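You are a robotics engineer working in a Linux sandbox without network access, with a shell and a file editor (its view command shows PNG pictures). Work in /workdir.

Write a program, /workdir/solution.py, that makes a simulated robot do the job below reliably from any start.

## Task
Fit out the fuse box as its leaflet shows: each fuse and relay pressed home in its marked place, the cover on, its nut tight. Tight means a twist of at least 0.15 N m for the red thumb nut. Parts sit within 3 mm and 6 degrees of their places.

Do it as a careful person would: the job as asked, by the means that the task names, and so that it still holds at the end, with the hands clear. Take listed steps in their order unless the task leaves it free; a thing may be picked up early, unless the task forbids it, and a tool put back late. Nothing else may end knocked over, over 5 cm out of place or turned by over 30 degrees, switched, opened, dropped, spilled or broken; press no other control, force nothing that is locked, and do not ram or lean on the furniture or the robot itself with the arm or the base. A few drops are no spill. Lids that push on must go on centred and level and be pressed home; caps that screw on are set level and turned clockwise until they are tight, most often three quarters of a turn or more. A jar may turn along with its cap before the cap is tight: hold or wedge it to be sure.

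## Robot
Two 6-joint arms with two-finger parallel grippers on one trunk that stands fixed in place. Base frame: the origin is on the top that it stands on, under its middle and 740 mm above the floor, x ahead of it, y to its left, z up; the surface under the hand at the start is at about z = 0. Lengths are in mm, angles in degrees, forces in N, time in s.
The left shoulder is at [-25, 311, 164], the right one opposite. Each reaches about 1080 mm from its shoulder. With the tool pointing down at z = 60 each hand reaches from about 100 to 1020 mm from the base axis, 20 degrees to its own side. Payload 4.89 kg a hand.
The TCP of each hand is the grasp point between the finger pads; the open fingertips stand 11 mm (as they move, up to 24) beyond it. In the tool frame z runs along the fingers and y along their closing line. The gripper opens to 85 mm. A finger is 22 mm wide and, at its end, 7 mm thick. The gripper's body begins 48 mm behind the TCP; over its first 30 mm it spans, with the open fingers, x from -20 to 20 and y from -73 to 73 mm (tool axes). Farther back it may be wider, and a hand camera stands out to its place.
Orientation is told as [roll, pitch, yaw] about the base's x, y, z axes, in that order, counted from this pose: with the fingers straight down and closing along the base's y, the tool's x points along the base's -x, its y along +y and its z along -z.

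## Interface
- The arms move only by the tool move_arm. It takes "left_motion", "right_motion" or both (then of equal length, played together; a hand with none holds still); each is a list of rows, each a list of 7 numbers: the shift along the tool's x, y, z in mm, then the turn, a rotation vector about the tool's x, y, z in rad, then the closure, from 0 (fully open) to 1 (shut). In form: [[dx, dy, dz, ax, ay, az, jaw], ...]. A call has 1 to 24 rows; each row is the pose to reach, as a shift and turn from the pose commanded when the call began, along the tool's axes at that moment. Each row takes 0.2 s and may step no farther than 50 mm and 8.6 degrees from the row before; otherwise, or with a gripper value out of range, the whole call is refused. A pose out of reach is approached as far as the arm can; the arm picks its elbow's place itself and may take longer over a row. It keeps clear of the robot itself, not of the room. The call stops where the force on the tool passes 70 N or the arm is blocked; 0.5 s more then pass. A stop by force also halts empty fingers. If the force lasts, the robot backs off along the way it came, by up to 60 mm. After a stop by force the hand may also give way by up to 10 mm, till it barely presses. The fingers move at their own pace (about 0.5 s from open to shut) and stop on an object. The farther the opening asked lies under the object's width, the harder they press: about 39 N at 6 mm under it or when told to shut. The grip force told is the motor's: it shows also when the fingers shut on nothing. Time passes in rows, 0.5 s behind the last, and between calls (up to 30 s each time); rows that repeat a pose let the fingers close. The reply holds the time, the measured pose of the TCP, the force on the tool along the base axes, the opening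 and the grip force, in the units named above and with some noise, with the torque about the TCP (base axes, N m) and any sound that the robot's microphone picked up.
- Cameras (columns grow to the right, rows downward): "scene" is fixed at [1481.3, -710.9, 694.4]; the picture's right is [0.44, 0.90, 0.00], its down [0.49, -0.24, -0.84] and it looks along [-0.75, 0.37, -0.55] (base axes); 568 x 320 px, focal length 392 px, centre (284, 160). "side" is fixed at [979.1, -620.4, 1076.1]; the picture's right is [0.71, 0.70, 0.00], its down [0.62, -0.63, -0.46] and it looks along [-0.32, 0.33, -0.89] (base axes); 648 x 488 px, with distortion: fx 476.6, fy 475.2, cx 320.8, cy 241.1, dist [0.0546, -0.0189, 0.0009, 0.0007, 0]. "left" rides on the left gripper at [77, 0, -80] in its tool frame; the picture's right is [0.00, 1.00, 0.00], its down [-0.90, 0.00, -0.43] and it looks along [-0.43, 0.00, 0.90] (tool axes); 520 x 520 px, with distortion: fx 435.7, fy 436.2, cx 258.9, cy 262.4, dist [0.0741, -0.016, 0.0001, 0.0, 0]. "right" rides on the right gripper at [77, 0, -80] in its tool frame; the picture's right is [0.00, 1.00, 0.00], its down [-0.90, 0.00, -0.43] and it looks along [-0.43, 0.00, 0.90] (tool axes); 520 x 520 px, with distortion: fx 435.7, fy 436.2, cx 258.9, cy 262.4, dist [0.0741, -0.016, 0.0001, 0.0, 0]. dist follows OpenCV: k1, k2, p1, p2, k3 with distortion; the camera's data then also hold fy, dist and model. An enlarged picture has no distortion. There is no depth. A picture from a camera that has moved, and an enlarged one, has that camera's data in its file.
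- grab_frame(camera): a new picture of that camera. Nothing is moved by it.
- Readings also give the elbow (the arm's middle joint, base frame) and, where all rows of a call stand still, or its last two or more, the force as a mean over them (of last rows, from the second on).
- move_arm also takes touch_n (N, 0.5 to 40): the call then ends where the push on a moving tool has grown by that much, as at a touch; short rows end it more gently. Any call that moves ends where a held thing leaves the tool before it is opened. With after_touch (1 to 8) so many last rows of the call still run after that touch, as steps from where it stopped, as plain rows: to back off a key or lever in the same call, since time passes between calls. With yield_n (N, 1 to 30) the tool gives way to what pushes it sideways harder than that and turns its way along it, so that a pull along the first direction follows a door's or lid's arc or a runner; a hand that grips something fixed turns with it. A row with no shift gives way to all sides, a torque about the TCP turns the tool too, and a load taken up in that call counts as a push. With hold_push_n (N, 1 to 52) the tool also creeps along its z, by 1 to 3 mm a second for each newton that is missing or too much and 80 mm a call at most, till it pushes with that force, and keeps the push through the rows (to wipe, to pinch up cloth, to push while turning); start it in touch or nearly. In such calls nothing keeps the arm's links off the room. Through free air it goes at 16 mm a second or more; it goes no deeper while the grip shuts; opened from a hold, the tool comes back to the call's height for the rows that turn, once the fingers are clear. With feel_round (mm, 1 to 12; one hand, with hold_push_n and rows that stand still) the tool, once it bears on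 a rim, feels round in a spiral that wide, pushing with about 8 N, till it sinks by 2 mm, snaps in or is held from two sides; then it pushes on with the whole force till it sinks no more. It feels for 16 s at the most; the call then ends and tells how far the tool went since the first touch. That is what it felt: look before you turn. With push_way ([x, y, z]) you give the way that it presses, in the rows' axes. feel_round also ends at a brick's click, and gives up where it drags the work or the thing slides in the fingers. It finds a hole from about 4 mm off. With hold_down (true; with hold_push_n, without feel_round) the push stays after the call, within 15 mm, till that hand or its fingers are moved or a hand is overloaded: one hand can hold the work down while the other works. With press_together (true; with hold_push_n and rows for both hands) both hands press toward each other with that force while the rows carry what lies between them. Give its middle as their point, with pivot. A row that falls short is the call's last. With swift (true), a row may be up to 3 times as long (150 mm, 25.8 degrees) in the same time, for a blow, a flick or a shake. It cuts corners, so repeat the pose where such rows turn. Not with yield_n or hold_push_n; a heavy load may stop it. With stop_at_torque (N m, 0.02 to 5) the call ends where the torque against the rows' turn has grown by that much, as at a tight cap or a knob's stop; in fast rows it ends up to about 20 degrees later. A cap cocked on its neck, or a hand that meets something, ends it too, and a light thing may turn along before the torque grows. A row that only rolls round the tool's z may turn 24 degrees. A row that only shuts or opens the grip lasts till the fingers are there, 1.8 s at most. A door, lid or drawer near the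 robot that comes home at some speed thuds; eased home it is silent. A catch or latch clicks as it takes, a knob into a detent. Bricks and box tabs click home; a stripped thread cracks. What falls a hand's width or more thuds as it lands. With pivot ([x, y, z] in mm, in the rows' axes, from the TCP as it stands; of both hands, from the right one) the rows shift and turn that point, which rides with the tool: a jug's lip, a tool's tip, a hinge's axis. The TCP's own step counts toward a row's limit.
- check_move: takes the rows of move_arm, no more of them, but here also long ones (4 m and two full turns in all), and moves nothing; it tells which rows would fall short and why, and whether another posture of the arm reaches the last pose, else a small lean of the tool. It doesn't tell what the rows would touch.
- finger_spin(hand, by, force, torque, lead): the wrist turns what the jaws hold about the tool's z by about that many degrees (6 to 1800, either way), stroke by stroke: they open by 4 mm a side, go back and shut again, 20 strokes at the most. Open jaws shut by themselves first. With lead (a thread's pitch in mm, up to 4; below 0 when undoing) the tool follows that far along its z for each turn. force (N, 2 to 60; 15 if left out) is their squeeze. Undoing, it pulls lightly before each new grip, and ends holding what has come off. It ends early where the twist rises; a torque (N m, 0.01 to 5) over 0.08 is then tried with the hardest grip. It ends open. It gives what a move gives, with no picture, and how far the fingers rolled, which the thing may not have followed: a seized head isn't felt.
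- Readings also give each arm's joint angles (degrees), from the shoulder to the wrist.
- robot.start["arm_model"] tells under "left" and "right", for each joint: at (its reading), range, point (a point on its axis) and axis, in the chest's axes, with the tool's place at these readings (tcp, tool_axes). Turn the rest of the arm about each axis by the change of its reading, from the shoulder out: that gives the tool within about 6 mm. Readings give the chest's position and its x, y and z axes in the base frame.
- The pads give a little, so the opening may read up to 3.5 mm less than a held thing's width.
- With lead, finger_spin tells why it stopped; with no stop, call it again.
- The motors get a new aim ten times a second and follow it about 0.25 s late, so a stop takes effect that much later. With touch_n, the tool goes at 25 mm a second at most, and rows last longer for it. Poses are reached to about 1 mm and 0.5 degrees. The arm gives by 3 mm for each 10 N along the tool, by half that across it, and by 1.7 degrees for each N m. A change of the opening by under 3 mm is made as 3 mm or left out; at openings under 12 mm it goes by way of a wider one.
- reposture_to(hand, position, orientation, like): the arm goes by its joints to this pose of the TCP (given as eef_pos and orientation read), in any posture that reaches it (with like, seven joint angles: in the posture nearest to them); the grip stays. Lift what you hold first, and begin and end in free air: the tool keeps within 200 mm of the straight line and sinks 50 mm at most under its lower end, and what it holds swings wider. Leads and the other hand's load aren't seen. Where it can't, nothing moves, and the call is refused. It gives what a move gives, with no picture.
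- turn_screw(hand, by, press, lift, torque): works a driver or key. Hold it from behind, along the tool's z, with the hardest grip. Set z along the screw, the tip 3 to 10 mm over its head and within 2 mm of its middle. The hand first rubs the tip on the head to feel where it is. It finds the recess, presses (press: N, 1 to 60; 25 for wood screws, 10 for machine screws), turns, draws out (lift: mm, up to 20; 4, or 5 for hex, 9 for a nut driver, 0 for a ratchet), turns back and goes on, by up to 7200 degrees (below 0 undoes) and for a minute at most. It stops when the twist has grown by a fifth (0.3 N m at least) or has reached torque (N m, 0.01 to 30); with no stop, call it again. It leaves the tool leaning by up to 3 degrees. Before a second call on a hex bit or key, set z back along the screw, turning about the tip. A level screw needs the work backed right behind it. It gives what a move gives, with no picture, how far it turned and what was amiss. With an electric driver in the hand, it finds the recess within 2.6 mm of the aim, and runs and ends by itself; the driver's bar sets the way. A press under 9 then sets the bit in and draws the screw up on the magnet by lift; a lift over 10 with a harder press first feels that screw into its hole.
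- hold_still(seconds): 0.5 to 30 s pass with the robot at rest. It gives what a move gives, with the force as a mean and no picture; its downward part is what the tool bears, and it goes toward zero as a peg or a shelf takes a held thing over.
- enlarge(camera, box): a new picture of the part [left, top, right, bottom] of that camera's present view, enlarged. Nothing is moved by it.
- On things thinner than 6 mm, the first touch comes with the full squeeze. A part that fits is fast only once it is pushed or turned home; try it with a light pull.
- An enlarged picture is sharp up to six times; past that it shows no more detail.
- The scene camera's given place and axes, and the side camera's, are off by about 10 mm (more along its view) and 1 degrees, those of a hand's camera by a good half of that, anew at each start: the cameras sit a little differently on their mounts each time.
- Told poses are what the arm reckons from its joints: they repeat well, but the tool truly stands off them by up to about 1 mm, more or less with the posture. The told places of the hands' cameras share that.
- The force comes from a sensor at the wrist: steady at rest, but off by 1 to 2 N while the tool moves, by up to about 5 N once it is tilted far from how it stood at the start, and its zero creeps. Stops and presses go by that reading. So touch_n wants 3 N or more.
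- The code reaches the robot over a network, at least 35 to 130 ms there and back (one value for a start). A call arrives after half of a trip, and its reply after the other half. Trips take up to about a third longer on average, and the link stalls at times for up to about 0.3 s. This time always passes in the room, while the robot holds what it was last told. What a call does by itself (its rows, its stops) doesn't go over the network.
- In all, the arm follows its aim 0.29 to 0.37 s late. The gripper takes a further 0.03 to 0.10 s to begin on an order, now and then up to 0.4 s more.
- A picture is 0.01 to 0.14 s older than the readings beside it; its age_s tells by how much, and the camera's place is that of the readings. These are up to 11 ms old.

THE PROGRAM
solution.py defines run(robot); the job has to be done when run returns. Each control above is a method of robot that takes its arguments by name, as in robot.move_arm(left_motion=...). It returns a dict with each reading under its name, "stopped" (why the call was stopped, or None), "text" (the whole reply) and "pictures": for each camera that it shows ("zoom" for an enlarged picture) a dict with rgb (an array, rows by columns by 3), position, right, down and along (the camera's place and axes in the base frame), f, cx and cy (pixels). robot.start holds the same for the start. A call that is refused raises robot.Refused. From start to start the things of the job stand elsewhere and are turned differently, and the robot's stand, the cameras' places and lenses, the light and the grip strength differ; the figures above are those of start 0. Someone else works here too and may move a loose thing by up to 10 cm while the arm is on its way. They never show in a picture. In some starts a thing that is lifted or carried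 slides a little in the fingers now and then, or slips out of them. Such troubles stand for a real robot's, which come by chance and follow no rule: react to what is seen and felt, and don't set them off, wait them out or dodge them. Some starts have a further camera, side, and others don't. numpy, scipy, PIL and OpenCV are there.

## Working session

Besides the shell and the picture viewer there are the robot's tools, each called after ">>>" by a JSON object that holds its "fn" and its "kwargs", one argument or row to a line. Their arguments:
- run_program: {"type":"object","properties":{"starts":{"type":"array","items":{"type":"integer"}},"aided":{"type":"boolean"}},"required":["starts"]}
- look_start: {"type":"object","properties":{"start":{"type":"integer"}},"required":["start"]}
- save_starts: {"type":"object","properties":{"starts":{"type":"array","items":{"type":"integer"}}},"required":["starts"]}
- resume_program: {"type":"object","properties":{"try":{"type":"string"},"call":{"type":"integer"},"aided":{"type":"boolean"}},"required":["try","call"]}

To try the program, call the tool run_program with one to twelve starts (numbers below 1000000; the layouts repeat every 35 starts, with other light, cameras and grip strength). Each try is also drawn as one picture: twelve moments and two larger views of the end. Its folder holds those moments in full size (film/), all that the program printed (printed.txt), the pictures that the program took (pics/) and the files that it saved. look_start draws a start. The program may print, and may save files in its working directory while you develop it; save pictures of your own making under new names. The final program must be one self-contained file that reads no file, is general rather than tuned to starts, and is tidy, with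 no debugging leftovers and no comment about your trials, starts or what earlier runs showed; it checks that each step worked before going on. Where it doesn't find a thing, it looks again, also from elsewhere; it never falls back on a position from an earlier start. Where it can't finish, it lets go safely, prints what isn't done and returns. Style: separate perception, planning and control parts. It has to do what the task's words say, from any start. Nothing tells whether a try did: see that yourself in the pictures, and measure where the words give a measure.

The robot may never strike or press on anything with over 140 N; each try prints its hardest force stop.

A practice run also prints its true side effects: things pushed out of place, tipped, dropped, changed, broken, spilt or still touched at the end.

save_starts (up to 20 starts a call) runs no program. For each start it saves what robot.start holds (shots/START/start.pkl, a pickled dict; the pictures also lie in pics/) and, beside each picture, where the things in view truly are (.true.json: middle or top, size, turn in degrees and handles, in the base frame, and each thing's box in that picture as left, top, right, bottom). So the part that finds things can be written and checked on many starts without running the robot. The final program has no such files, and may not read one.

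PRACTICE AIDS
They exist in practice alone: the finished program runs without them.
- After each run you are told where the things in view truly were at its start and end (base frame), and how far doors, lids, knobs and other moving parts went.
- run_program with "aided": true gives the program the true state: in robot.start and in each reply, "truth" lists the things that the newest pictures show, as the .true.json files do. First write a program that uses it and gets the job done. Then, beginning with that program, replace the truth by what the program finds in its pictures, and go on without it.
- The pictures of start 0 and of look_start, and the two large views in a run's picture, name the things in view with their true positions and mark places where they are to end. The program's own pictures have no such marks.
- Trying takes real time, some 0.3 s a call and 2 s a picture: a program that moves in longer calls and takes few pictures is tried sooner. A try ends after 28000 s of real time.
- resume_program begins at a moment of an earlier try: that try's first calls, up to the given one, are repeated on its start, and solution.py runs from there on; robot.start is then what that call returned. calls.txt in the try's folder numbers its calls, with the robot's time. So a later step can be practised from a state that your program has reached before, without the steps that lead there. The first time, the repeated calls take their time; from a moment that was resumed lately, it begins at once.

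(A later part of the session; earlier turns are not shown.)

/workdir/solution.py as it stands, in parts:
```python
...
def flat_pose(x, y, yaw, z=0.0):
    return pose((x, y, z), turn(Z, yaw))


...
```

>>> {"fn": "run_program", "kwargs": {
  "starts": [12,300,401,502,603,704,805,906,1007,1108,1209],
  "aided": false
}}

```text
start 12: the program ran to its end; ended at 1365 s after 601 calls; force stops 0; side effects: none; picture: runs/039_start12/film.png
truly, at the start (base frame, mm): fuse block middle [815.0, -421.0, 47.0], turned 163.0 degrees; clear fuse cover middle [1038.0, -333.0, 34.0], turned 89.0 degrees; large yellow fuse middle [858.0, -259.0, 4.0], turned 161.0 degrees; large green fuse middle [526.0, -257.0, 4.0], turned -92.0 degrees; large orange fuse middle [621.0, -205.0, 4.0], turned 2.0 degrees; large red fuse middle [785.0, -268.0, 4.0], turned -57.0 degrees; large blue fuse middle [502.0, -488.0, 4.0], turned 3.0 degrees; large white fuse middle [774.0, -231.0, 4.0], turned -54.0 degrees; black relay middle [656.0, -220.0, 14.0], turned 112.0 degrees; grey relay middle [473.0, -371.0, 14.0], turned -6.0 degrees; red thumb nut middle [988.0, -456.0, 8.0], turned 175.0 degrees; model boat leaflet middle [469.0, -20.0, 133.0], turned -90.0 degrees; fuse box leaflet middle [820.0, -81.0, 133.0], turned 0.0 degrees; diesel filter leaflet middle [840.0, 131.0, 133.0], turned 180.0 degrees; model water can middle [275.0, -453.0, 25.0], turned -90.0 degrees; fuse stand middle [598.0, -365.0, 9.0], turned 0.0 degrees
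truly, at the end (base frame, mm): fuse block middle [809.0, -420.0, 47.0], turned 162.0 degrees; clear fuse cover middle [809.0, -420.0, 48.0], turned 162.0 degrees; large yellow fuse middle [880.0, -418.0, 39.0], turned 162.0 degrees; large green fuse middle [855.0, -410.0, 39.0], turned -18.0 degrees; large orange fuse middle [829.0, -402.0, 39.0], turned 162.0 degrees; large red fuse middle [803.0, -394.0, 39.0], turned 162.0 degrees; large blue fuse middle [777.0, -386.0, 39.0], turned -18.0 degrees; large white fuse middle [752.0, -377.0, 39.0], turned 162.0 degrees; black relay middle [840.0, -454.0, 42.0], turned 162.0 degrees; grey relay middle [764.0, -430.0, 42.0], turned -18.0 degrees; red thumb nut middle [809.0, -420.0, 88.0], turned 165.0 degrees; fuse stand middle [598.0, -366.0, 9.0], turned 0.0 degrees; red cabin middle [290.0, 280.0, 21.0], turned -90.0 degrees; fuse box leaflet middle [820.0, -81.0, 133.0], turned 0.0 degrees; model boat leaflet middle [469.0, -20.0, 133.0], turned -90.0 degrees
truly, parts that move: kitchen scale tare button slides from 0 (shut) to 2 (open) mm: -0 at the start, -0 to -0 on the way, -0 at the end

start 300: the program ran to its end; ended at 1001 s after 427 calls; force stops 0; side effects: none; picture: runs/039_start300/film.png
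truly, at the start (base frame, mm): fuse block middle [853.0, -225.0, 47.0], turned 3.0 degrees; clear fuse cover middle [1087.0, -298.0, 34.0], turned 95.0 degrees; large yellow fuse middle [801.0, -360.0, 4.0], turned 127.0 degrees; large green fuse middle [509.0, -438.0, 4.0], turned -150.0 degrees; large orange fuse middle [756.0, -421.0, 4.0], turned 47.0 degrees; large red fuse middle [878.0, -434.0, 4.0], turned -32.0 degrees; large blue fuse middle [558.0, -226.0, 4.0], turned 55.0 degrees; large white fuse middle [941.0, -364.0, 4.0], turned 13.0 degrees; black relay middle [491.0, -279.0, 14.0], turned 120.0 degrees; grey relay middle [629.0, -456.0, 14.0], turned -13.0 degrees; red thumb nut middle [743.0, -364.0, 8.0], turned 162.0 degrees; model boat leaflet middle [519.0, 30.0, 133.0], turned -90.0 degrees; fuse stand middle [648.0, -315.0, 9.0], turned 0.0 degrees; cabin roof middle [372.0, 30.0, 21.0], turned -90.0 degrees; model water can middle [325.0, -403.0, 25.0], turned -90.0 degrees; roof rest middle [372.0, 30.0, 6.0], turned -90.0 degrees
truly, at the end (base frame, mm): fuse block middle [850.0, -225.0, 47.0], turned 3.0 degrees; clear fuse cover middle [851.0, -226.0, 48.0], turned -177.0 degrees; large yellow fuse middle [784.0, -254.0, 39.0], turned 3.0 degrees; large green fuse middle [811.0, -251.0, 39.0], turned -177.0 degrees; large orange fuse middle [838.0, -250.0, 39.0], turned -177.0 degrees; large red fuse middle [865.0, -248.0, 39.0], turned -177.0 degrees; large blue fuse middle [892.0, -247.0, 39.0], turned 3.0 degrees; large white fuse middle [919.0, -246.0, 39.0], turned 3.0 degrees; black relay middle [809.0, -205.0, 42.0], turned 3.0 degrees; grey relay middle [889.0, -201.0, 42.0], turned 3.0 degrees; red thumb nut middle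 [850.0, -225.0, 88.0], turned 144.0 degrees; fuse stand middle [648.0, -316.0, 9.0], turned 0.0 degrees; model boat leaflet middle [519.0, 30.0, 133.0], turned -90.0 degrees; model water can middle [325.0, -403.0, 25.0], turned -90.0 degrees
truly, parts that move: kitchen scale tare button slides from 0 (shut) to 2 (open) mm: -0 at the start, -0 to -0 on the way, -0 at the end

start 401: the program ran to its end; ended at 958 s after 414 calls; force stops 0; side effects: none; picture: runs/039_start401/film.png
truly, at the start (base frame, mm): fuse block middle [808.0, -283.0, 47.0], turned 1.0 degrees; clear fuse cover middle [1010.0, -391.0, 34.0], turned 84.0 degrees; large yellow fuse middle [811.0, -408.0, 4.0], turned 107.0 degrees; large green fuse middle [742.0, -385.0, 4.0], turned 47.0 degrees; large orange fuse middle [440.0, -321.0, 4.0], turned 22.0 degrees; large red fuse middle [472.0, -400.0, 4.0], turned -138.0 degrees; large blue fuse middle [895.0, -439.0, 4.0], turned -82.0 degrees; large white fuse middle [881.0, -485.0, 4.0], turned 140.0 degrees; black relay middle [468.0, -479.0, 14.0], turned 135.0 degrees; grey relay middle [699.0, -446.0, 14.0], turned -26.0 degrees; red thumb nut middle [729.0, -504.0, 8.0], turned -15.0 degrees; model boat leaflet middle [469.0, -20.0, 133.0], turned -90.0 degrees; model water can middle [275.0, -453.0, 25.0], turned -90.0 degrees; fuse box leaflet middle [851.0, -86.0, 133.0], turned 1.0 degrees; cabin roof middle [322.0, -20.0, 21.0], turned -90.0 degrees; roof rest middle [322.0, -20.0, 6.0], turned -90.0 degrees
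truly, at the end (base frame, mm): fuse block middle [808.0, -283.0, 47.0], turned 1.0 degrees; clear fuse cover middle [808.0, -283.0, 48.0], turned -179.0 degrees; large yellow fuse middle [740.0, -307.0, 39.0], turned 1.0 degrees; large green fuse middle [767.0, -308.0, 39.0], turned 1.0 degrees; large orange fuse middle [794.0, -307.0, 39.0], turned -179.0 degrees; large red fuse middle [821.0, -307.0, 39.0], turned 1.0 degrees; large blue fuse middle [848.0, -306.0, 39.0], turned 1.0 degrees; large white fuse middle [875.0, -306.0, 39.0], turned 1.0 degrees; black relay middle [767.0, -261.0, 42.0], turned 1.0 degrees; grey relay middle [847.0, -260.0, 42.0], turned 1.0 degrees; red thumb nut middle [808.0, -283.0, 88.0], turned -11.0 degrees; fuse stand middle [598.0, -366.0, 9.0], turned 0.0 degrees; red cabin middle [290.0, 280.0, 21.0], turned -90.0 degrees; model boat leaflet middle [469.0, -20.0, 133.0], turned -90.0 degrees

start 502: the program ran to its end; ended at 1125 s after 508 calls; force stops 0; side effects: none; picture: runs/039_start502/film.png
truly, at the start (base frame, mm): fuse block middle [815.0, -421.0, 47.0], turned 163.0 degrees; clear fuse cover middle [1038.0, -333.0, 34.0], turned 89.0 degrees; large yellow fuse middle [858.0, -259.0, 4.0], turned 161.0 degrees; large green fuse middle [526.0, -257.0, 4.0], turned -92.0 degrees; large orange fuse middle [621.0, -205.0, 4.0], turned 2.0 degrees; large red fuse middle [785.0, -268.0, 4.0], turned -57.0 degrees; large blue fuse middle [502.0, -488.0, 4.0], turned 3.0 degrees; large white fuse middle [774.0, -231.0, 4.0], turned -54.0 degrees; black relay middle [656.0, -220.0, 14.0], turned 112.0 degrees; grey relay middle [473.0, -371.0, 14.0], turned -6.0 degrees; red thumb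 nut middle [988.0, -456.0, 8.0], turned 175.0 degrees; model boat leaflet middle [469.0, -20.0, 133.0], turned -90.0 degrees; fuse stand middle [598.0, -365.0, 9.0], turned 0.0 degrees; fuse box leaflet middle [820.0, -81.0, 133.0], turned 0.0 degrees; diesel filter leaflet middle [840.0, 131.0, 133.0], turned 180.0 degrees; cabin roof middle [322.0, -20.0, 21.0], turned -90.0 degrees
truly, at the end (base frame, mm): fuse block middle [813.0, -420.0, 47.0], turned 163.0 degrees; clear fuse cover middle [813.0, -421.0, 48.0], turned -18.0 degrees; large yellow fuse middle [885.0, -418.0, 39.0], turned -17.0 degrees; large green fuse middle [859.0, -410.0, 39.0], turned -17.0 degrees; large orange fuse middle [833.0, -402.0, 39.0], turned 163.0 degrees; large red fuse middle [808.0, -394.0, 39.0], turned -17.0 degrees; large blue fuse middle [782.0, -385.0, 39.0], turned -17.0 degrees; large white fuse middle [756.0, -377.0, 39.0], turned -17.0 degrees; black relay middle [845.0, -454.0, 42.0], turned 163.0 degrees; grey relay middle [769.0, -429.0, 42.0], turned -17.0 degrees; red thumb nut middle [813.0, -420.0, 88.0], turned 146.0 degrees; fuse stand middle [598.0, -365.0, 9.0], turned 0.0 degrees; red cabin middle [290.0, 280.0, 21.0], turned -90.0 degrees; fuse box leaflet middle [820.0, -81.0, 133.0], turned 0.0 degrees; model boat leaflet middle [469.0, -20.0, 133.0], turned -90.0 degrees
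truly, parts that move: kitchen scale tare button slides from 0 (shut) to 2 (open) mm: -0 at the start, -0 to -0 on the way, -0 at the end

start 603: the program ran to its end; ended at 943 s after 398 calls; force stops 0; side effects: none; picture: runs/039_start603/film.png
truly, at the start (base frame, mm): fuse block middle [864.0, -282.0, 47.0], turned -1.0 degrees; clear fuse cover middle [1081.0, -298.0, 34.0], turned 85.0 degrees; large yellow fuse middle [745.0, -498.0, 4.0], turned 45.0 degrees; large green fuse middle [1004.0, -451.0, 4.0], turned -73.0 degrees; large orange fuse middle [484.0, -419.0, 4.0], turned 33.0 degrees; large red fuse middle [485.0, -306.0, 4.0], turned -135.0 degrees; large blue fuse middle [553.0, -357.0, 4.0], turned 58.0 degrees; large white fuse middle [556.0, -297.0, 4.0], turned 14.0 degrees; black relay middle [825.0, -408.0, 14.0], turned 30.0 degrees; grey relay middle [692.0, -209.0, 14.0], turned 161.0 degrees; red thumb nut middle [878.0, -468.0, 8.0], turned 174.0 degrees; model boat leaflet middle [519.0, -20.0, 133.0], turned -90.0 degrees; cabin roof middle [372.0, -20.0, 21.0], turned -90.0 degrees; roof rest middle [372.0, -20.0, 6.0], turned -90.0 degrees; model water can middle [325.0, -453.0, 25.0], turned -90.0 degrees; model hull middle [255.0, -20.0, 26.0], turned -90.0 degrees
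truly, at the end (base frame, mm): fuse block middle [863.0, -281.0, 47.0], turned -1.0 degrees; clear fuse cover middle [863.0, -281.0, 48.0], turned 179.0 degrees; large yellow fuse middle [795.0, -305.0, 39.0], turned -1.0 degrees; large green fuse middle [822.0, -305.0, 39.0], turned -1.0 degrees; large orange fuse middle [849.0, -305.0, 39.0], turned -1.0 degrees; large red fuse middle [876.0, -306.0, 39.0], turned 179.0 degrees; large blue fuse middle [903.0, -306.0, 39.0], turned -1.0 degrees; large white fuse middle [930.0, -306.0, 39.0], turned -1.0 degrees; black relay middle [823.0, -259.0, 42.0], turned -1.0 degrees; grey relay middle [903.0, -259.0, 42.0], turned -1.0 degrees; red thumb nut middle [863.0, -281.0, 88.0], turned 151.0 degrees; fuse stand middle [648.0, -365.0, 9.0], turned 0.0 degrees; red cabin middle [340.0, 280.0, 21.0], turned -90.0 degrees; model water can middle [325.0, -453.0, 25.0], turned -90.0 degrees
truly, parts that move: kitchen scale tare button slides from 0 (shut) to 2 (open) mm: -0 at the start, -0 to -0 on the way, -0 at the end

start 704: the program ran to its end; ended at 1063 s after 458 calls; force stops 0; side effects: none; picture: runs/039_start704/film.png
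truly, at the start (base frame, mm): fuse block middle [860.0, -235.0, 47.0], turned 0.0 degrees; clear fuse cover middle [1087.0, -286.0, 34.0], turned 88.0 degrees; large yellow fuse middle [891.0, -376.0, 4.0], turned -67.0 degrees; large green fuse middle [794.0, -463.0, 4.0], turned 80.0 degrees; large orange fuse middle [563.0, -465.0, 4.0], turned 72.0 degrees; large red fuse middle [734.0, -414.0, 4.0], turned -179.0 degrees; large blue fuse middle [772.0, -336.0, 4.0], turned 63.0 degrees; large white fuse middle [969.0, -434.0, 4.0], turned -122.0 degrees; black relay middle [543.0, -355.0, 14.0], turned 125.0 degrees; grey relay middle [841.0, -444.0, 14.0], turned 90.0 degrees; red thumb nut middle [916.0, -428.0, 8.0], turned 90.0 degrees; model boat leaflet middle [519.0, 30.0, 133.0], turned -90.0 degrees; cabin roof middle [372.0, 30.0, 21.0], turned -90.0 degrees; roof rest middle [372.0, 30.0, 6.0], turned -90.0 degrees; model hull middle [255.0, 30.0, 26.0], turned -90.0 degrees; model water can middle [325.0, -403.0, 25.0], turned -90.0 degrees
truly, at the end (base frame, mm): fuse block middle [858.0, -235.0, 47.0], turned 0.0 degrees; clear fuse cover middle [858.0, -235.0, 48.0], turned -179.0 degrees; large yellow fuse middle [791.0, -259.0, 39.0], turned 0.0 degrees; large green fuse middle [818.0, -259.0, 39.0], turned 0.0 degrees; large orange fuse middle [845.0, -259.0, 39.0], turned -180.0 degrees; large red fuse middle [872.0, -259.0, 39.0], turned -180.0 degrees; large blue fuse middle [899.0, -259.0, 39.0], turned 0.0 degrees; large white fuse middle [926.0, -258.0, 39.0], turned 0.0 degrees; black relay middle [818.0, -213.0, 42.0], turned 0.0 degrees; grey relay middle [898.0, -212.0, 42.0], turned -180.0 degrees; red thumb nut middle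 [858.0, -235.0, 88.0], turned 89.0 degrees; fuse stand middle [648.0, -315.0, 9.0], turned 0.0 degrees; model boat leaflet middle [519.0, 30.0, 133.0], turned -90.0 degrees; red cabin middle [340.0, 330.0, 21.0], turned -90.0 degrees; model water can middle [325.0, -403.0, 25.0], turned -90.0 degrees
truly, parts that move: kitchen scale tare button slides from 0 (shut) to 2 (open) mm: -0 at the start, -0 to -0 on the way, -0 at the end

start 805: the program ran to its end; ended at 1162 s after 485 calls; force stops 0; side effects: none; picture: runs/039_start805/film.png
truly, at the start (base frame, mm): fuse block middle [856.0, -236.0, 47.0], turned 4.0 degrees; clear fuse cover middle [1066.0, -268.0, 34.0], turned 83.0 degrees; large yellow fuse middle [503.0, -317.0, 4.0], turned -162.0 degrees; large green fuse middle [686.0, -455.0, 4.0], turned -6.0 degrees; large orange fuse middle [807.0, -448.0, 4.0], turned 119.0 degrees; large red fuse middle [562.0, -429.0, 4.0], turned 11.0 degrees; large blue fuse middle [486.0, -423.0, 4.0], turned 154.0 degrees; large white fuse middle [874.0, -419.0, 4.0], turned 102.0 degrees; black relay middle [564.0, -216.0, 14.0], turned -90.0 degrees; grey relay middle [736.0, -441.0, 14.0], turned 80.0 degrees; red thumb nut middle [1000.0, -430.0, 8.0], turned 145.0 degrees; model boat leaflet middle [519.0, 30.0, 133.0], turned -90.0 degrees; cabin roof middle [372.0, 30.0, 21.0], turned -90.0 degrees; roof rest middle [372.0, 30.0, 6.0], turned -90.0 degrees; model water can middle [325.0, -403.0, 25.0], turned -90.0 degrees; model hull middle [255.0, 30.0, 26.0], turned -90.0 degrees
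truly, at the end (base frame, mm): fuse block middle [855.0, -236.0, 47.0], turned 4.0 degrees; clear fuse cover middle [856.0, -236.0, 47.0], turned 3.0 degrees; large yellow fuse middle [790.0, -264.0, 39.0], turned -176.0 degrees; large green fuse middle [817.0, -263.0, 39.0], turned 4.0 degrees; large orange fuse middle [843.0, -261.0, 39.0], turned -176.0 degrees; large red fuse middle [870.0, -259.0, 39.0], turned -176.0 degrees; large blue fuse middle [897.0, -257.0, 39.0], turned -176.0 degrees; large white fuse middle [924.0, -256.0, 39.0], turned -176.0 degrees; black relay middle [814.0, -217.0, 42.0], turned -176.0 degrees; grey relay middle [894.0, -211.0, 42.0], turned -176.0 degrees; red thumb nut middle [855.0, -236.0, 88.0], turned 130.0 degrees; fuse stand middle [648.0, -316.0, 9.0], turned 0.0 degrees; model boat leaflet middle [519.0, 30.0, 133.0], turned -90.0 degrees; red cabin middle [340.0, 330.0, 21.0], turned -90.0 degrees; model water can middle [325.0, -403.0, 25.0], turned -90.0 degrees

start 906: the program ran to its end; ended at 1732 s after 812 calls; force stops 0; side effects: none; picture: runs/039_start906/film.png
truly, at the start (base frame, mm): fuse block middle [860.0, -235.0, 47.0], turned 0.0 degrees; clear fuse cover middle [1057.0, -289.0, 34.0], turned 85.0 degrees; large yellow fuse middle [570.0, -430.0, 4.0], turned 88.0 degrees; large green fuse middle [810.0, -363.0, 4.0], turned -71.0 degrees; large orange fuse middle [641.0, -159.0, 4.0], turned 28.0 degrees; large red fuse middle [558.0, -234.0, 4.0], turned -147.0 degrees; large blue fuse middle [936.0, -340.0, 4.0], turned 90.0 degrees; large white fuse middle [505.0, -365.0, 4.0], turned -174.0 degrees; black relay middle [882.0, -351.0, 14.0], turned -76.0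 degrees; grey relay middle [773.0, -423.0, 14.0], turned 169.0 degrees; red thumb nut middle [943.0, -401.0, 8.0], turned 50.0 degrees; model boat leaflet middle [519.0, 30.0, 133.0], turned -90.0 degrees; model water can middle [325.0, -403.0, 25.0], turned -90.0 degrees; mushroom vent middle [325.0, -351.0, 20.0], turned -90.0 degrees; bow board middle [255.0, -403.0, 32.0], turned -90.0 degrees; model chimney middle [325.0, -299.0, 30.0], turned -90.0 degrees
truly, at the end (base frame, mm): fuse block middle [859.0, -235.0, 47.0], turned 0.0 degrees; clear fuse cover middle [858.0, -236.0, 48.0], turned -180.0 degrees; large yellow fuse middle [791.0, -259.0, 39.0], turned 180.0 degrees; large green fuse middle [818.0, -259.0, 39.0], turned 0.0 degrees; large orange fuse middle [845.0, -259.0, 39.0], turned 0.0 degrees; large red fuse middle [872.0, -259.0, 39.0], turned 0.0 degrees; large blue fuse middle [899.0, -259.0, 39.0], turned 0.0 degrees; large white fuse middle [926.0, -259.0, 39.0], turned 0.0 degrees; black relay middle [819.0, -213.0, 42.0], turned 0.0 degrees; grey relay middle [899.0, -214.0, 42.0], turned 0.0 degrees; red thumb nut middle [859.0, -235.0, 88.0], turned 28.0 degrees; fuse stand middle [648.0, -316.0, 9.0], turned 0.0 degrees; model boat leaflet middle [519.0, 30.0, 133.0], turned -90.0 degrees; model water can middle [325.0, -403.0, 25.0], turned -90.0 degrees
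truly, parts that move: kitchen scale tare button slides from 0 (shut) to 2 (open) mm: -0 at the start, -0 to -0 on the way, -0 at the end

start 1007: the program ran to its end; ended at 1159 s after 498 calls; force stops 0; side effects: none; picture: runs/039_start1007/film.png
truly, at the start (base frame, mm): fuse block middle [860.0, -235.0, 47.0], turned 0.0 degrees; clear fuse cover middle [1081.0, -258.0, 34.0], turned 95.0 degrees; large yellow fuse middle [715.0, -465.0, 4.0], turned -98.0 degrees; large green fuse middle [638.0, -482.0, 4.0], turned -169.0 degrees; large orange fuse middle [674.0, -215.0, 23.0], turned -90.0 degrees; large red fuse middle [721.0, -196.0, 9.0], turned 173.0 degrees; large blue fuse middle [781.0, -406.0, 4.0], turned 150.0 degrees; large white fuse middle [540.0, -395.0, 4.0], turned -131.0 degrees; black relay middle [512.0, -246.0, 14.0], turned 138.0 degrees; grey relay middle [892.0, -407.0, 14.0], turned -113.0 degrees; red thumb nut middle [1051.0, -441.0, 8.0], turned -29.0 degrees; model boat leaflet middle [519.0, 30.0, 133.0], turned -90.0 degrees; cabin roof middle [372.0, 30.0, 21.0], turned -90.0 degrees; roof rest middle [372.0, 30.0, 6.0], turned -90.0 degrees; model hull middle [255.0, 30.0, 26.0], turned -90.0 degrees; model water can middle [325.0, -403.0, 25.0], turned -90.0 degrees
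truly, at the end (base frame, mm): fuse block middle [859.0, -235.0, 47.0], turned 0.0 degrees; clear fuse cover middle [860.0, -236.0, 48.0], turned -180.0 degrees; large yellow fuse middle [791.0, -259.0, 39.0], turned 0.0 degrees; large green fuse middle [818.0, -259.0, 39.0], turned 0.0 degrees; large orange fuse middle [845.0, -259.0, 39.0], turned 180.0 degrees; large red fuse middle [872.0, -259.0, 39.0], turned 180.0 degrees; large blue fuse middle [899.0, -259.0, 39.0], turned 0.0 degrees; large white fuse middle [926.0, -259.0, 39.0], turned 0.0 degrees; black relay middle [819.0, -213.0, 42.0], turned 0.0 degrees; grey relay middle [899.0, -213.0, 42.0], turned 0.0 degrees; red thumb nut middle [859.0, -235.0, 88.0], turned -60.0 degrees; fuse stand middle [647.0, -317.0, 9.0], turned 0.0 degrees; model boat leaflet middle [519.0, 30.0, 133.0], turned -90.0 degrees; red cabin middle [340.0, 330.0, 21.0], turned -90.0 degrees; model water can middle [325.0, -403.0, 25.0], turned -90.0 degrees
truly, parts that move: kitchen scale tare button slides from 0 (shut) to 2 (open) mm: -0 at the start, -0 to -0 on the way, -0 at the end

start 1108: the program ran to its end; ended at 1040 s after 432 calls; force stops 0; side effects: none; picture: runs/039_start1108/film.png
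truly, at the start (base frame, mm): fuse block middle [878.0, -234.0, 47.0], turned -1.0 degrees; clear fuse cover middle [1088.0, -275.0, 34.0], turned -98.0 degrees; large yellow fuse middle [875.0, -375.0, 4.0], turned 173.0 degrees; large green fuse middle [489.0, -361.0, 4.0], turned -166.0 degrees; large orange fuse middle [779.0, -359.0, 4.0], turned 169.0 degrees; large red fuse middle [691.0, -169.0, 4.0], turned -83.0 degrees; large blue fuse middle [722.0, -436.0, 4.0], turned 57.0 degrees; large white fuse middle [755.0, -457.0, 4.0], turned -17.0 degrees; black relay middle [534.0, -258.0, 14.0], turned 176.0 degrees; grey relay middle [548.0, -451.0, 14.0], turned 55.0 degrees; red thumb nut middle [808.0, -424.0, 8.0], turned 106.0 degrees; model boat leaflet middle [519.0, 30.0, 133.0], turned -90.0 degrees; cabin roof middle [372.0, 30.0, 21.0], turned -90.0 degrees; roof rest middle [372.0, 30.0, 6.0], turned -90.0 degrees; model water can middle [325.0, -403.0, 25.0], turned -90.0 degrees; model hull middle [255.0, 30.0, 26.0], turned -90.0 degrees
truly, at the end (base frame, mm): fuse block middle [877.0, -233.0, 47.0], turned -1.0 degrees; clear fuse cover middle [877.0, -232.0, 48.0], turned 179.0 degrees; large yellow fuse middle [809.0, -256.0, 39.0], turned -1.0 degrees; large green fuse middle [836.0, -256.0, 39.0], turned 179.0 degrees; large orange fuse middle [863.0, -257.0, 39.0], turned -1.0 degrees; large red fuse middle [890.0, -257.0, 39.0], turned 179.0 degrees; large blue fuse middle [917.0, -259.0, 39.0], turned -1.0 degrees; large white fuse middle [944.0, -259.0, 39.0], turned -1.0 degrees; black relay middle [837.0, -211.0, 42.0], turned 179.0 degrees; grey relay middle [917.0, -212.0, 42.0], turned -1.0 degrees; red thumb nut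 middle [877.0, -233.0, 88.0], turned 91.0 degrees; fuse stand middle [648.0, -314.0, 9.0], turned 0.0 degrees; model boat leaflet middle [519.0, 30.0, 133.0], turned -90.0 degrees; model water can middle [325.0, -403.0, 25.0], turned -90.0 degrees
truly, parts that move: kitchen scale tare button slides from 0 (shut) to 2 (open) mm: -0 at the start, -0 to -0 on the way, -0 at the end

start 1209: the program ran to its end; ended at 1005 s after 449 calls; force stops 0; side effects: none; picture: runs/039_start1209/film.png
truly, at the start (base frame, mm): fuse block middle [850.0, -242.0, 47.0], turned -3.0 degrees; clear fuse cover middle [1075.0, -262.0, 34.0], turned 99.0 degrees; large yellow fuse middle [840.0, -389.0, 4.0], turned -59.0 degrees; large green fuse middle [946.0, -398.0, 4.0], turned 31.0 degrees; large orange fuse middle [505.0, -236.0, 4.0], turned -158.0 degrees; large red fuse middle [559.0, -273.0, 4.0], turned 91.0 degrees; large blue fuse middle [723.0, -448.0, 4.0], turned 13.0 degrees; large white fuse middle [770.0, -362.0, 4.0], turned 58.0 degrees; black relay middle [778.0, -450.0, 14.0], turned -77.0 degrees; grey relay middle [552.0, -439.0, 14.0], turned 91.0 degrees; red thumb nut middle [1072.0, -412.0, 8.0], turned -42.0 degrees; model boat leaflet middle [519.0, 30.0, 133.0], turned -90.0 degrees; cabin roof middle [372.0, 30.0, 21.0], turned -90.0 degrees; roof rest middle [372.0, 30.0, 6.0], turned -90.0 degrees; model hull middle [255.0, 30.0, 26.0], turned -90.0 degrees; fuse stand middle [648.0, -315.0, 9.0], turned 0.0 degrees
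truly, at the end (base frame, mm): fuse block middle [849.0, -242.0, 47.0], turned -3.0 degrees; clear fuse cover middle [850.0, -243.0, 48.0], turned 177.0 degrees; large yellow fuse middle [780.0, -263.0, 39.0], turned -3.0 degrees; large green fuse middle [807.0, -264.0, 39.0], turned -3.0 degrees; large orange fuse middle [834.0, -265.0, 39.0], turned 177.0 degrees; large red fuse middle [861.0, -267.0, 39.0], turned -3.0 degrees; large blue fuse middle [888.0, -268.0, 39.0], turned -3.0 degrees; large white fuse middle [915.0, -270.0, 39.0], turned -3.0 degrees; black relay middle [810.0, -218.0, 42.0], turned -3.0 degrees; grey relay middle [890.0, -222.0, 42.0], turned -3.0 degrees; red thumb nut middle [849.0, -242.0, 88.0], turned -80.0 degrees; fuse stand middle [648.0, -315.0, 9.0], turned 0.0 degrees; model boat leaflet middle [519.0, 31.0, 133.0], turned -90.0 degrees; model water can middle [325.0, -403.0, 25.0], turned -90.0 degrees
```

```bash
cd /workdir && for d in runs/039_*; do echo "== $d: $(wc -c < $d/printed.txt) bytes printed"; cat $d/printed.txt | head -5; done; ls runs/039_start12; cat dev/order.py; cat dev/measure33.py | head -60; cmp solution.py dev/final_v5.py && echo same
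```

```text
== runs/039_start1007: 0 bytes printed
== runs/039_start1108: 0 bytes printed
== runs/039_start12: 0 bytes printed
== runs/039_start1209: 0 bytes printed
== runs/039_start300: 0 bytes printed
== runs/039_start401: 0 bytes printed
== runs/039_start502: 0 bytes printed
== runs/039_start603: 0 bytes printed
== runs/039_start704: 0 bytes printed
== runs/039_start805: 0 bytes printed
== runs/039_start906: 0 bytes printed
calls.txt
film
film.png
pics
printed.txt
solution.py
import glob,json,sys,os
import numpy as np
from PIL import Image, ImageDraw
def sheet(d,out,w=130,cols=12):
    fs=sorted(glob.glob(d+'/pics/*_right.png'))
    rows=(len(fs)+cols-1)//cols
    im=Image.new('RGB',(cols*w,rows*w))
    for i,f in enumerate(fs):
        t=Image.open(f).convert('RGB').resize((w,w),Image.LANCZOS)
        ImageDraw.Draw(t).text((2,2),os.path.basename(f)[:3],fill=(255,255,0))
        im.paste(t,(i%cols*w,i//cols*w))
    im.save(out); return len(fs)
for d in sorted(glob.glob('runs/%s*'%sys.argv[1])):
    print(d,sheet(d,'/tmp/sheet_%s.png'%d.split('start')[1]))
import sys; sys.path.insert(0,'/workdir')
import numpy as np, solution as S
D={125:((851,-225,3),(850,-225),[(785,-253),(812,-251),(839,-250),(866,-248),(892,-246),(919,-245),(809,-205),(889,-201)],(851,-225)),
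122:((866,-232,0),(867,-232),[(799,-256),(826,-256),(853,-256),(880,-256),(907,-256),(934,-256),(826,-210),(906,-210)],(866,-232)),
129:((865,-234,2),(866,-235),[(798,-261),(825,-260),(852,-258),(879,-258),(906,-257),(933,-256),(824,-213),(904,-210)],(865,-234)),
130:((868,-220,-1),(869,-220),[(800,-243),(827,-243),(854,-243),(881,-244),(908,-244),(935,-244),(828,-197),(908,-198)],(868,-220)),
131:((790,-397,92),(791,-397),[(816,-463),(816,-436),(815,-409),(814,-382),(813,-355),(812,-328),(769,-437),(767,-357)],(790,-397)),
132:((855,-234,-1),(856,-234),[(788,-257),(815,-258),(842,-258),(869,-258),(896,-258),(923,-259),(815,-211),(895,-212)],(855,-234)),
133:((874,-272,-1),(874,-271),[(806,-294),(833,-295),(860,-295),(887,-296),(914,-296),(941,-297),(834,-249),(914,-250)],(874,-272)),
134:((856,-241,3),(857,-240),[(790,-268),(817,-267),(844,-266),(871,-264),(898,-263),(925,-262),(815,-220),(895,-217)],(856,-241)),
135:((866,-241,1),(867,-241),[(798,-266),(825,-265),(852,-265),(879,-264),(906,-265),(933,-265),(826,-219),(906,-218)],(866,-241)),
136:((858,-235,0),(859,-234),[(791,-259),(818,-259),(845,-259),(872,-259),(899,-259),(926,-259),(818,-212),(898,-213)],(858,-235)),
137:((857,-286,0),(857,-285),[(790,-310),(817,-310),(844,-309),(871,-309),(898,-309),(925,-310),(817,-264),(897,-263)],(857,-286)),
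138:((834,-346,109),(834,-347),[(879,-402),(870,-377),(861,-351),(853,-325),(844,-300),(836,-274),(827,-391),(801,-315)],(834,-346))}
for k,(b,c,ps,n) in D.items():
    B=S.flat_pose(*b)
    e=[np.linalg.norm((B@p.seat)[:2,3]-q) for p,q in zip(S.PARTS,ps+[c,n])]
    print(k,'worst offset %.1f mm'%max(e))
same
```

```bash
cd /workdir && for d in runs/039_*; do echo "== $d"; grep -i -E "finger_spin" $d/calls.txt | cut -c1-220 | tail -3; grep -i -c "thud" $d/calls.txt; done; head -5 runs/039_start12/calls.txt | cut -c1-300
```

```text
== runs/039_start1007
493 1119.4 s finger_spin
495 1142.2 s finger_spin
496 1154.0 s finger_spin
0
== runs/039_start1108
427 998.8 s finger_spin
429 1021.8 s finger_spin
430 1034.8 s finger_spin
0
== runs/039_start12
596 1325.8 s finger_spin
598 1348.8 s finger_spin
599 1360.3 s finger_spin
0
== runs/039_start1209
444 967.7 s finger_spin
446 989.3 s finger_spin
447 1000.5 s finger_spin
0
== runs/039_start300
422 963.6 s finger_spin
424 985.1 s finger_spin
425 996.6 s finger_spin
0
== runs/039_start401
409 917.6 s finger_spin
411 941.6 s finger_spin
412 953.4 s finger_spin
0
== runs/039_start502
503 1086.5 s finger_spin
505 1108.9 s finger_spin
506 1120.8 s finger_spin
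0
== runs/039_start603
393 904.0 s finger_spin
395 926.6 s finger_spin
396 938.2 s finger_spin
0
== runs/039_start704
453 1022.9 s finger_spin
455 1045.8 s finger_spin
456 1058.2 s finger_spin
0
== runs/039_start805
480 1122.5 s finger_spin
482 1144.7 s finger_spin
483 1156.7 s finger_spin
0
== runs/039_start906
807 1693.7 s finger_spin
809 1715.9 s finger_spin
810 1727.3 s finger_spin
0
1 2.7 s move_arm
2 4.9 s move_arm
3 5.0 s grab_frame
4 7.2 s move_arm
5 7.3 s grab_frame
```

```bash
cd /workdir && cat > dev/measure39.py <<'E'
import sys; sys.path.insert(0,'/workdir')
import numpy as np, solution as S
D={12:((809,-420,162),(809,-420),[(880,-418),(855,-410),(829,-402),(803,-394),(777,-386),(752,-377),(840,-454),(764,-430)],(809,-420)),
300:((850,-225,3),(851,-226),[(784,-254),(811,-251),(838,-250),(865,-248),(892,-247),(919,-246),(809,-205),(889,-201)],(850,-225)),
401:((808,-283,1),(808,-283),[(740,-307),(767,-308),(794,-307),(821,-307),(848,-306),(875,-306),(767,-261),(847,-260)],(808,-283)),
502:((813,-420,163),(813,-421),[(885,-418),(859,-410),(833,-402),(808,-394),(782,-385),(756,-377),(845,-454),(769,-429)],(813,-420)),
603:((863,-281,-1),(863,-281),[(795,-305),(822,-305),(849,-305),(876,-306),(903,-306),(930,-306),(823,-259),(903,-259)],(863,-281)),
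704:((858,-235,0),(858,-235),[(791,-259),(818,-259),(845,-259),(872,-259),(899,-259),(926,-258),(818,-213),(898,-212)],(858,-235)),
805:((855,-236,4),(856,-236),[(790,-264),(817,-263),(843,-261),(870,-259),(897,-257),(924,-256),(814,-217),(894,-211)],(855,-236)),
906:((859,-235,0),(858,-236),[(791,-259),(818,-259),(845,-259),(872,-259),(899,-259),(926,-259),(819,-213),(899,-214)],(859,-235)),
1007:((859,-235,0),(860,-236),[(791,-259),(818,-259),(845,-259),(872,-259),(899,-259),(926,-259),(819,-213),(899,-213)],(859,-235)),
1108:((877,-233,-1),(877,-232),[(809,-256),(836,-256),(863,-257),(890,-257),(917,-259),(944,-259),(837,-211),(917,-212)],(877,-233)),
1209:((849,-242,-3),(850,-243),[(780,-263),(807,-264),(834,-265),(861,-267),(888,-268),(915,-270),(810,-218),(890,-222)],(849,-242))}
for k,(b,c,ps,n) in D.items():
    B=S.flat_pose(*b)
    e=[np.linalg.norm((B@p.seat)[:2,3]-q) for p,q in zip(S.PARTS,ps+[c,n])]
    print(k,'worst offset %.1f mm'%max(e))
E
python3 dev/measure39.py; python3 dev/order.py 039; grep -n "finger_spin" -B25 -A25 solution.py | sed -n 1,140p
```

```text
12 worst offset 1.6 mm
300 worst offset 1.5 mm
401 worst offset 1.5 mm
502 worst offset 1.3 mm
603 worst offset 1.2 mm
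704 worst offset 1.1 mm
805 worst offset 1.0 mm
906 worst offset 1.4 mm
1007 worst offset 1.4 mm
1108 worst offset 1.3 mm
1209 worst offset 1.4 mm
runs/039_start1007 79
runs/039_start1108 60
runs/039_start12 104
runs/039_start1209 62
runs/039_start300 61
runs/039_start401 61
runs/039_start502 74
runs/039_start603 50
runs/039_start704 66
runs/039_start805 70
runs/039_start906 159
1698-        """Goes down by `depth`, slowly over the last part, until something is touched; tells whether it was."""
1699-        brisk = max(depth - careful, 0)
1700-        drops = np.r_[spread(0, brisk, 5.0)[1:], spread(brisk, depth, 1.5)[1:], depth]
1701-        return bool(self.follow(pose(-drops[:, None] * Z) @ self.aim, touch_n=touch))
1702-
1703-    def press(self, force, path=None, **options):
1704-        """Presses straight down with a steady force, at rest or along a path, and eases off; gives what was felt."""
1705-        rows = [self.aim] * 8 if path is None else path
1706-        felt = self.follow(rows, hold_push_n=force, push_way=(-self.aim[2, :3]).tolist(), **options)
1707-        push = self.reply["right_wrist_force"][2]
1708-        if push > 6:
1709-            self.shift(GIVE * (push - 3) * Z, step=3)
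1710-            self.aim = self.tool
1711-        return felt
1712-
1713-    def grip(self, opening):
1714-        self.opening = opening
1715-        self.follow([self.aim] * 2)
1716-
1717-    def let_go(self):
1718-        self.hold = None
1719-        self.grip(min(self.gap + PLAY, FULL_GAP))
1720-
1721-    def spin(self, angle, torque):
1722-        """Turns a nut stroke by stroke, following its thread; gives how far the fingers rolled and why they stopped."""
1723:        stopped = self.call(self.robot.finger_spin, hand="right", by=angle, force=20, torque=torque,
1724-                            lead=float(np.copysign(THREAD_PITCH, angle)))
1725-        self.aim, self.opening = self.tool, self.gap
1726-        return np.copysign(self.reply.get("fingers rolled", 0), angle), stopped
1727-
1728-    def picture(self):
1729-        picture = self.robot.grab_frame(camera="right")["pictures"]["right"]
1730-        return View(picture, self.tool, self.gap, self.camera, self.load)
1731-
1732-    def park_left_hand(self):
1733-        """Lifts the left hand and takes it aside, out of the right arm's way."""
1734-        start = tool_pose(self.reply["left_eef_pos"], self.reply["left_orientation"])
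1735-        corners = np.array([start[:3, 3], (*start[:2, 3], LEFT_PARKING[2]), LEFT_PARKING])
1736-        legs = [np.linspace(a, b, int(norm(b - a) / 40) + 2)[1:] for a, b in zip(corners, corners[1:])]
1737-        shifts = apply(inv(start), np.concatenate(legs))
1738-        self.call(self.robot.move_arm, left_motion=np.c_[shifts, np.zeros((len(shifts), 4))].tolist())
1739-
1740-
1741-# ======================================================================
1742-# Control: handling the parts, guided by touch
1743-# ======================================================================
1744-# A target is the tool's pose with the part in its place. A part may have sagged
1745-# in the fingers, so heights are judged with that much allowance.
1746-
1747-SAG = 6.0
1748-NUT_TORQUE = 0.25                 # N m; the task asks for 0.15 at least
```

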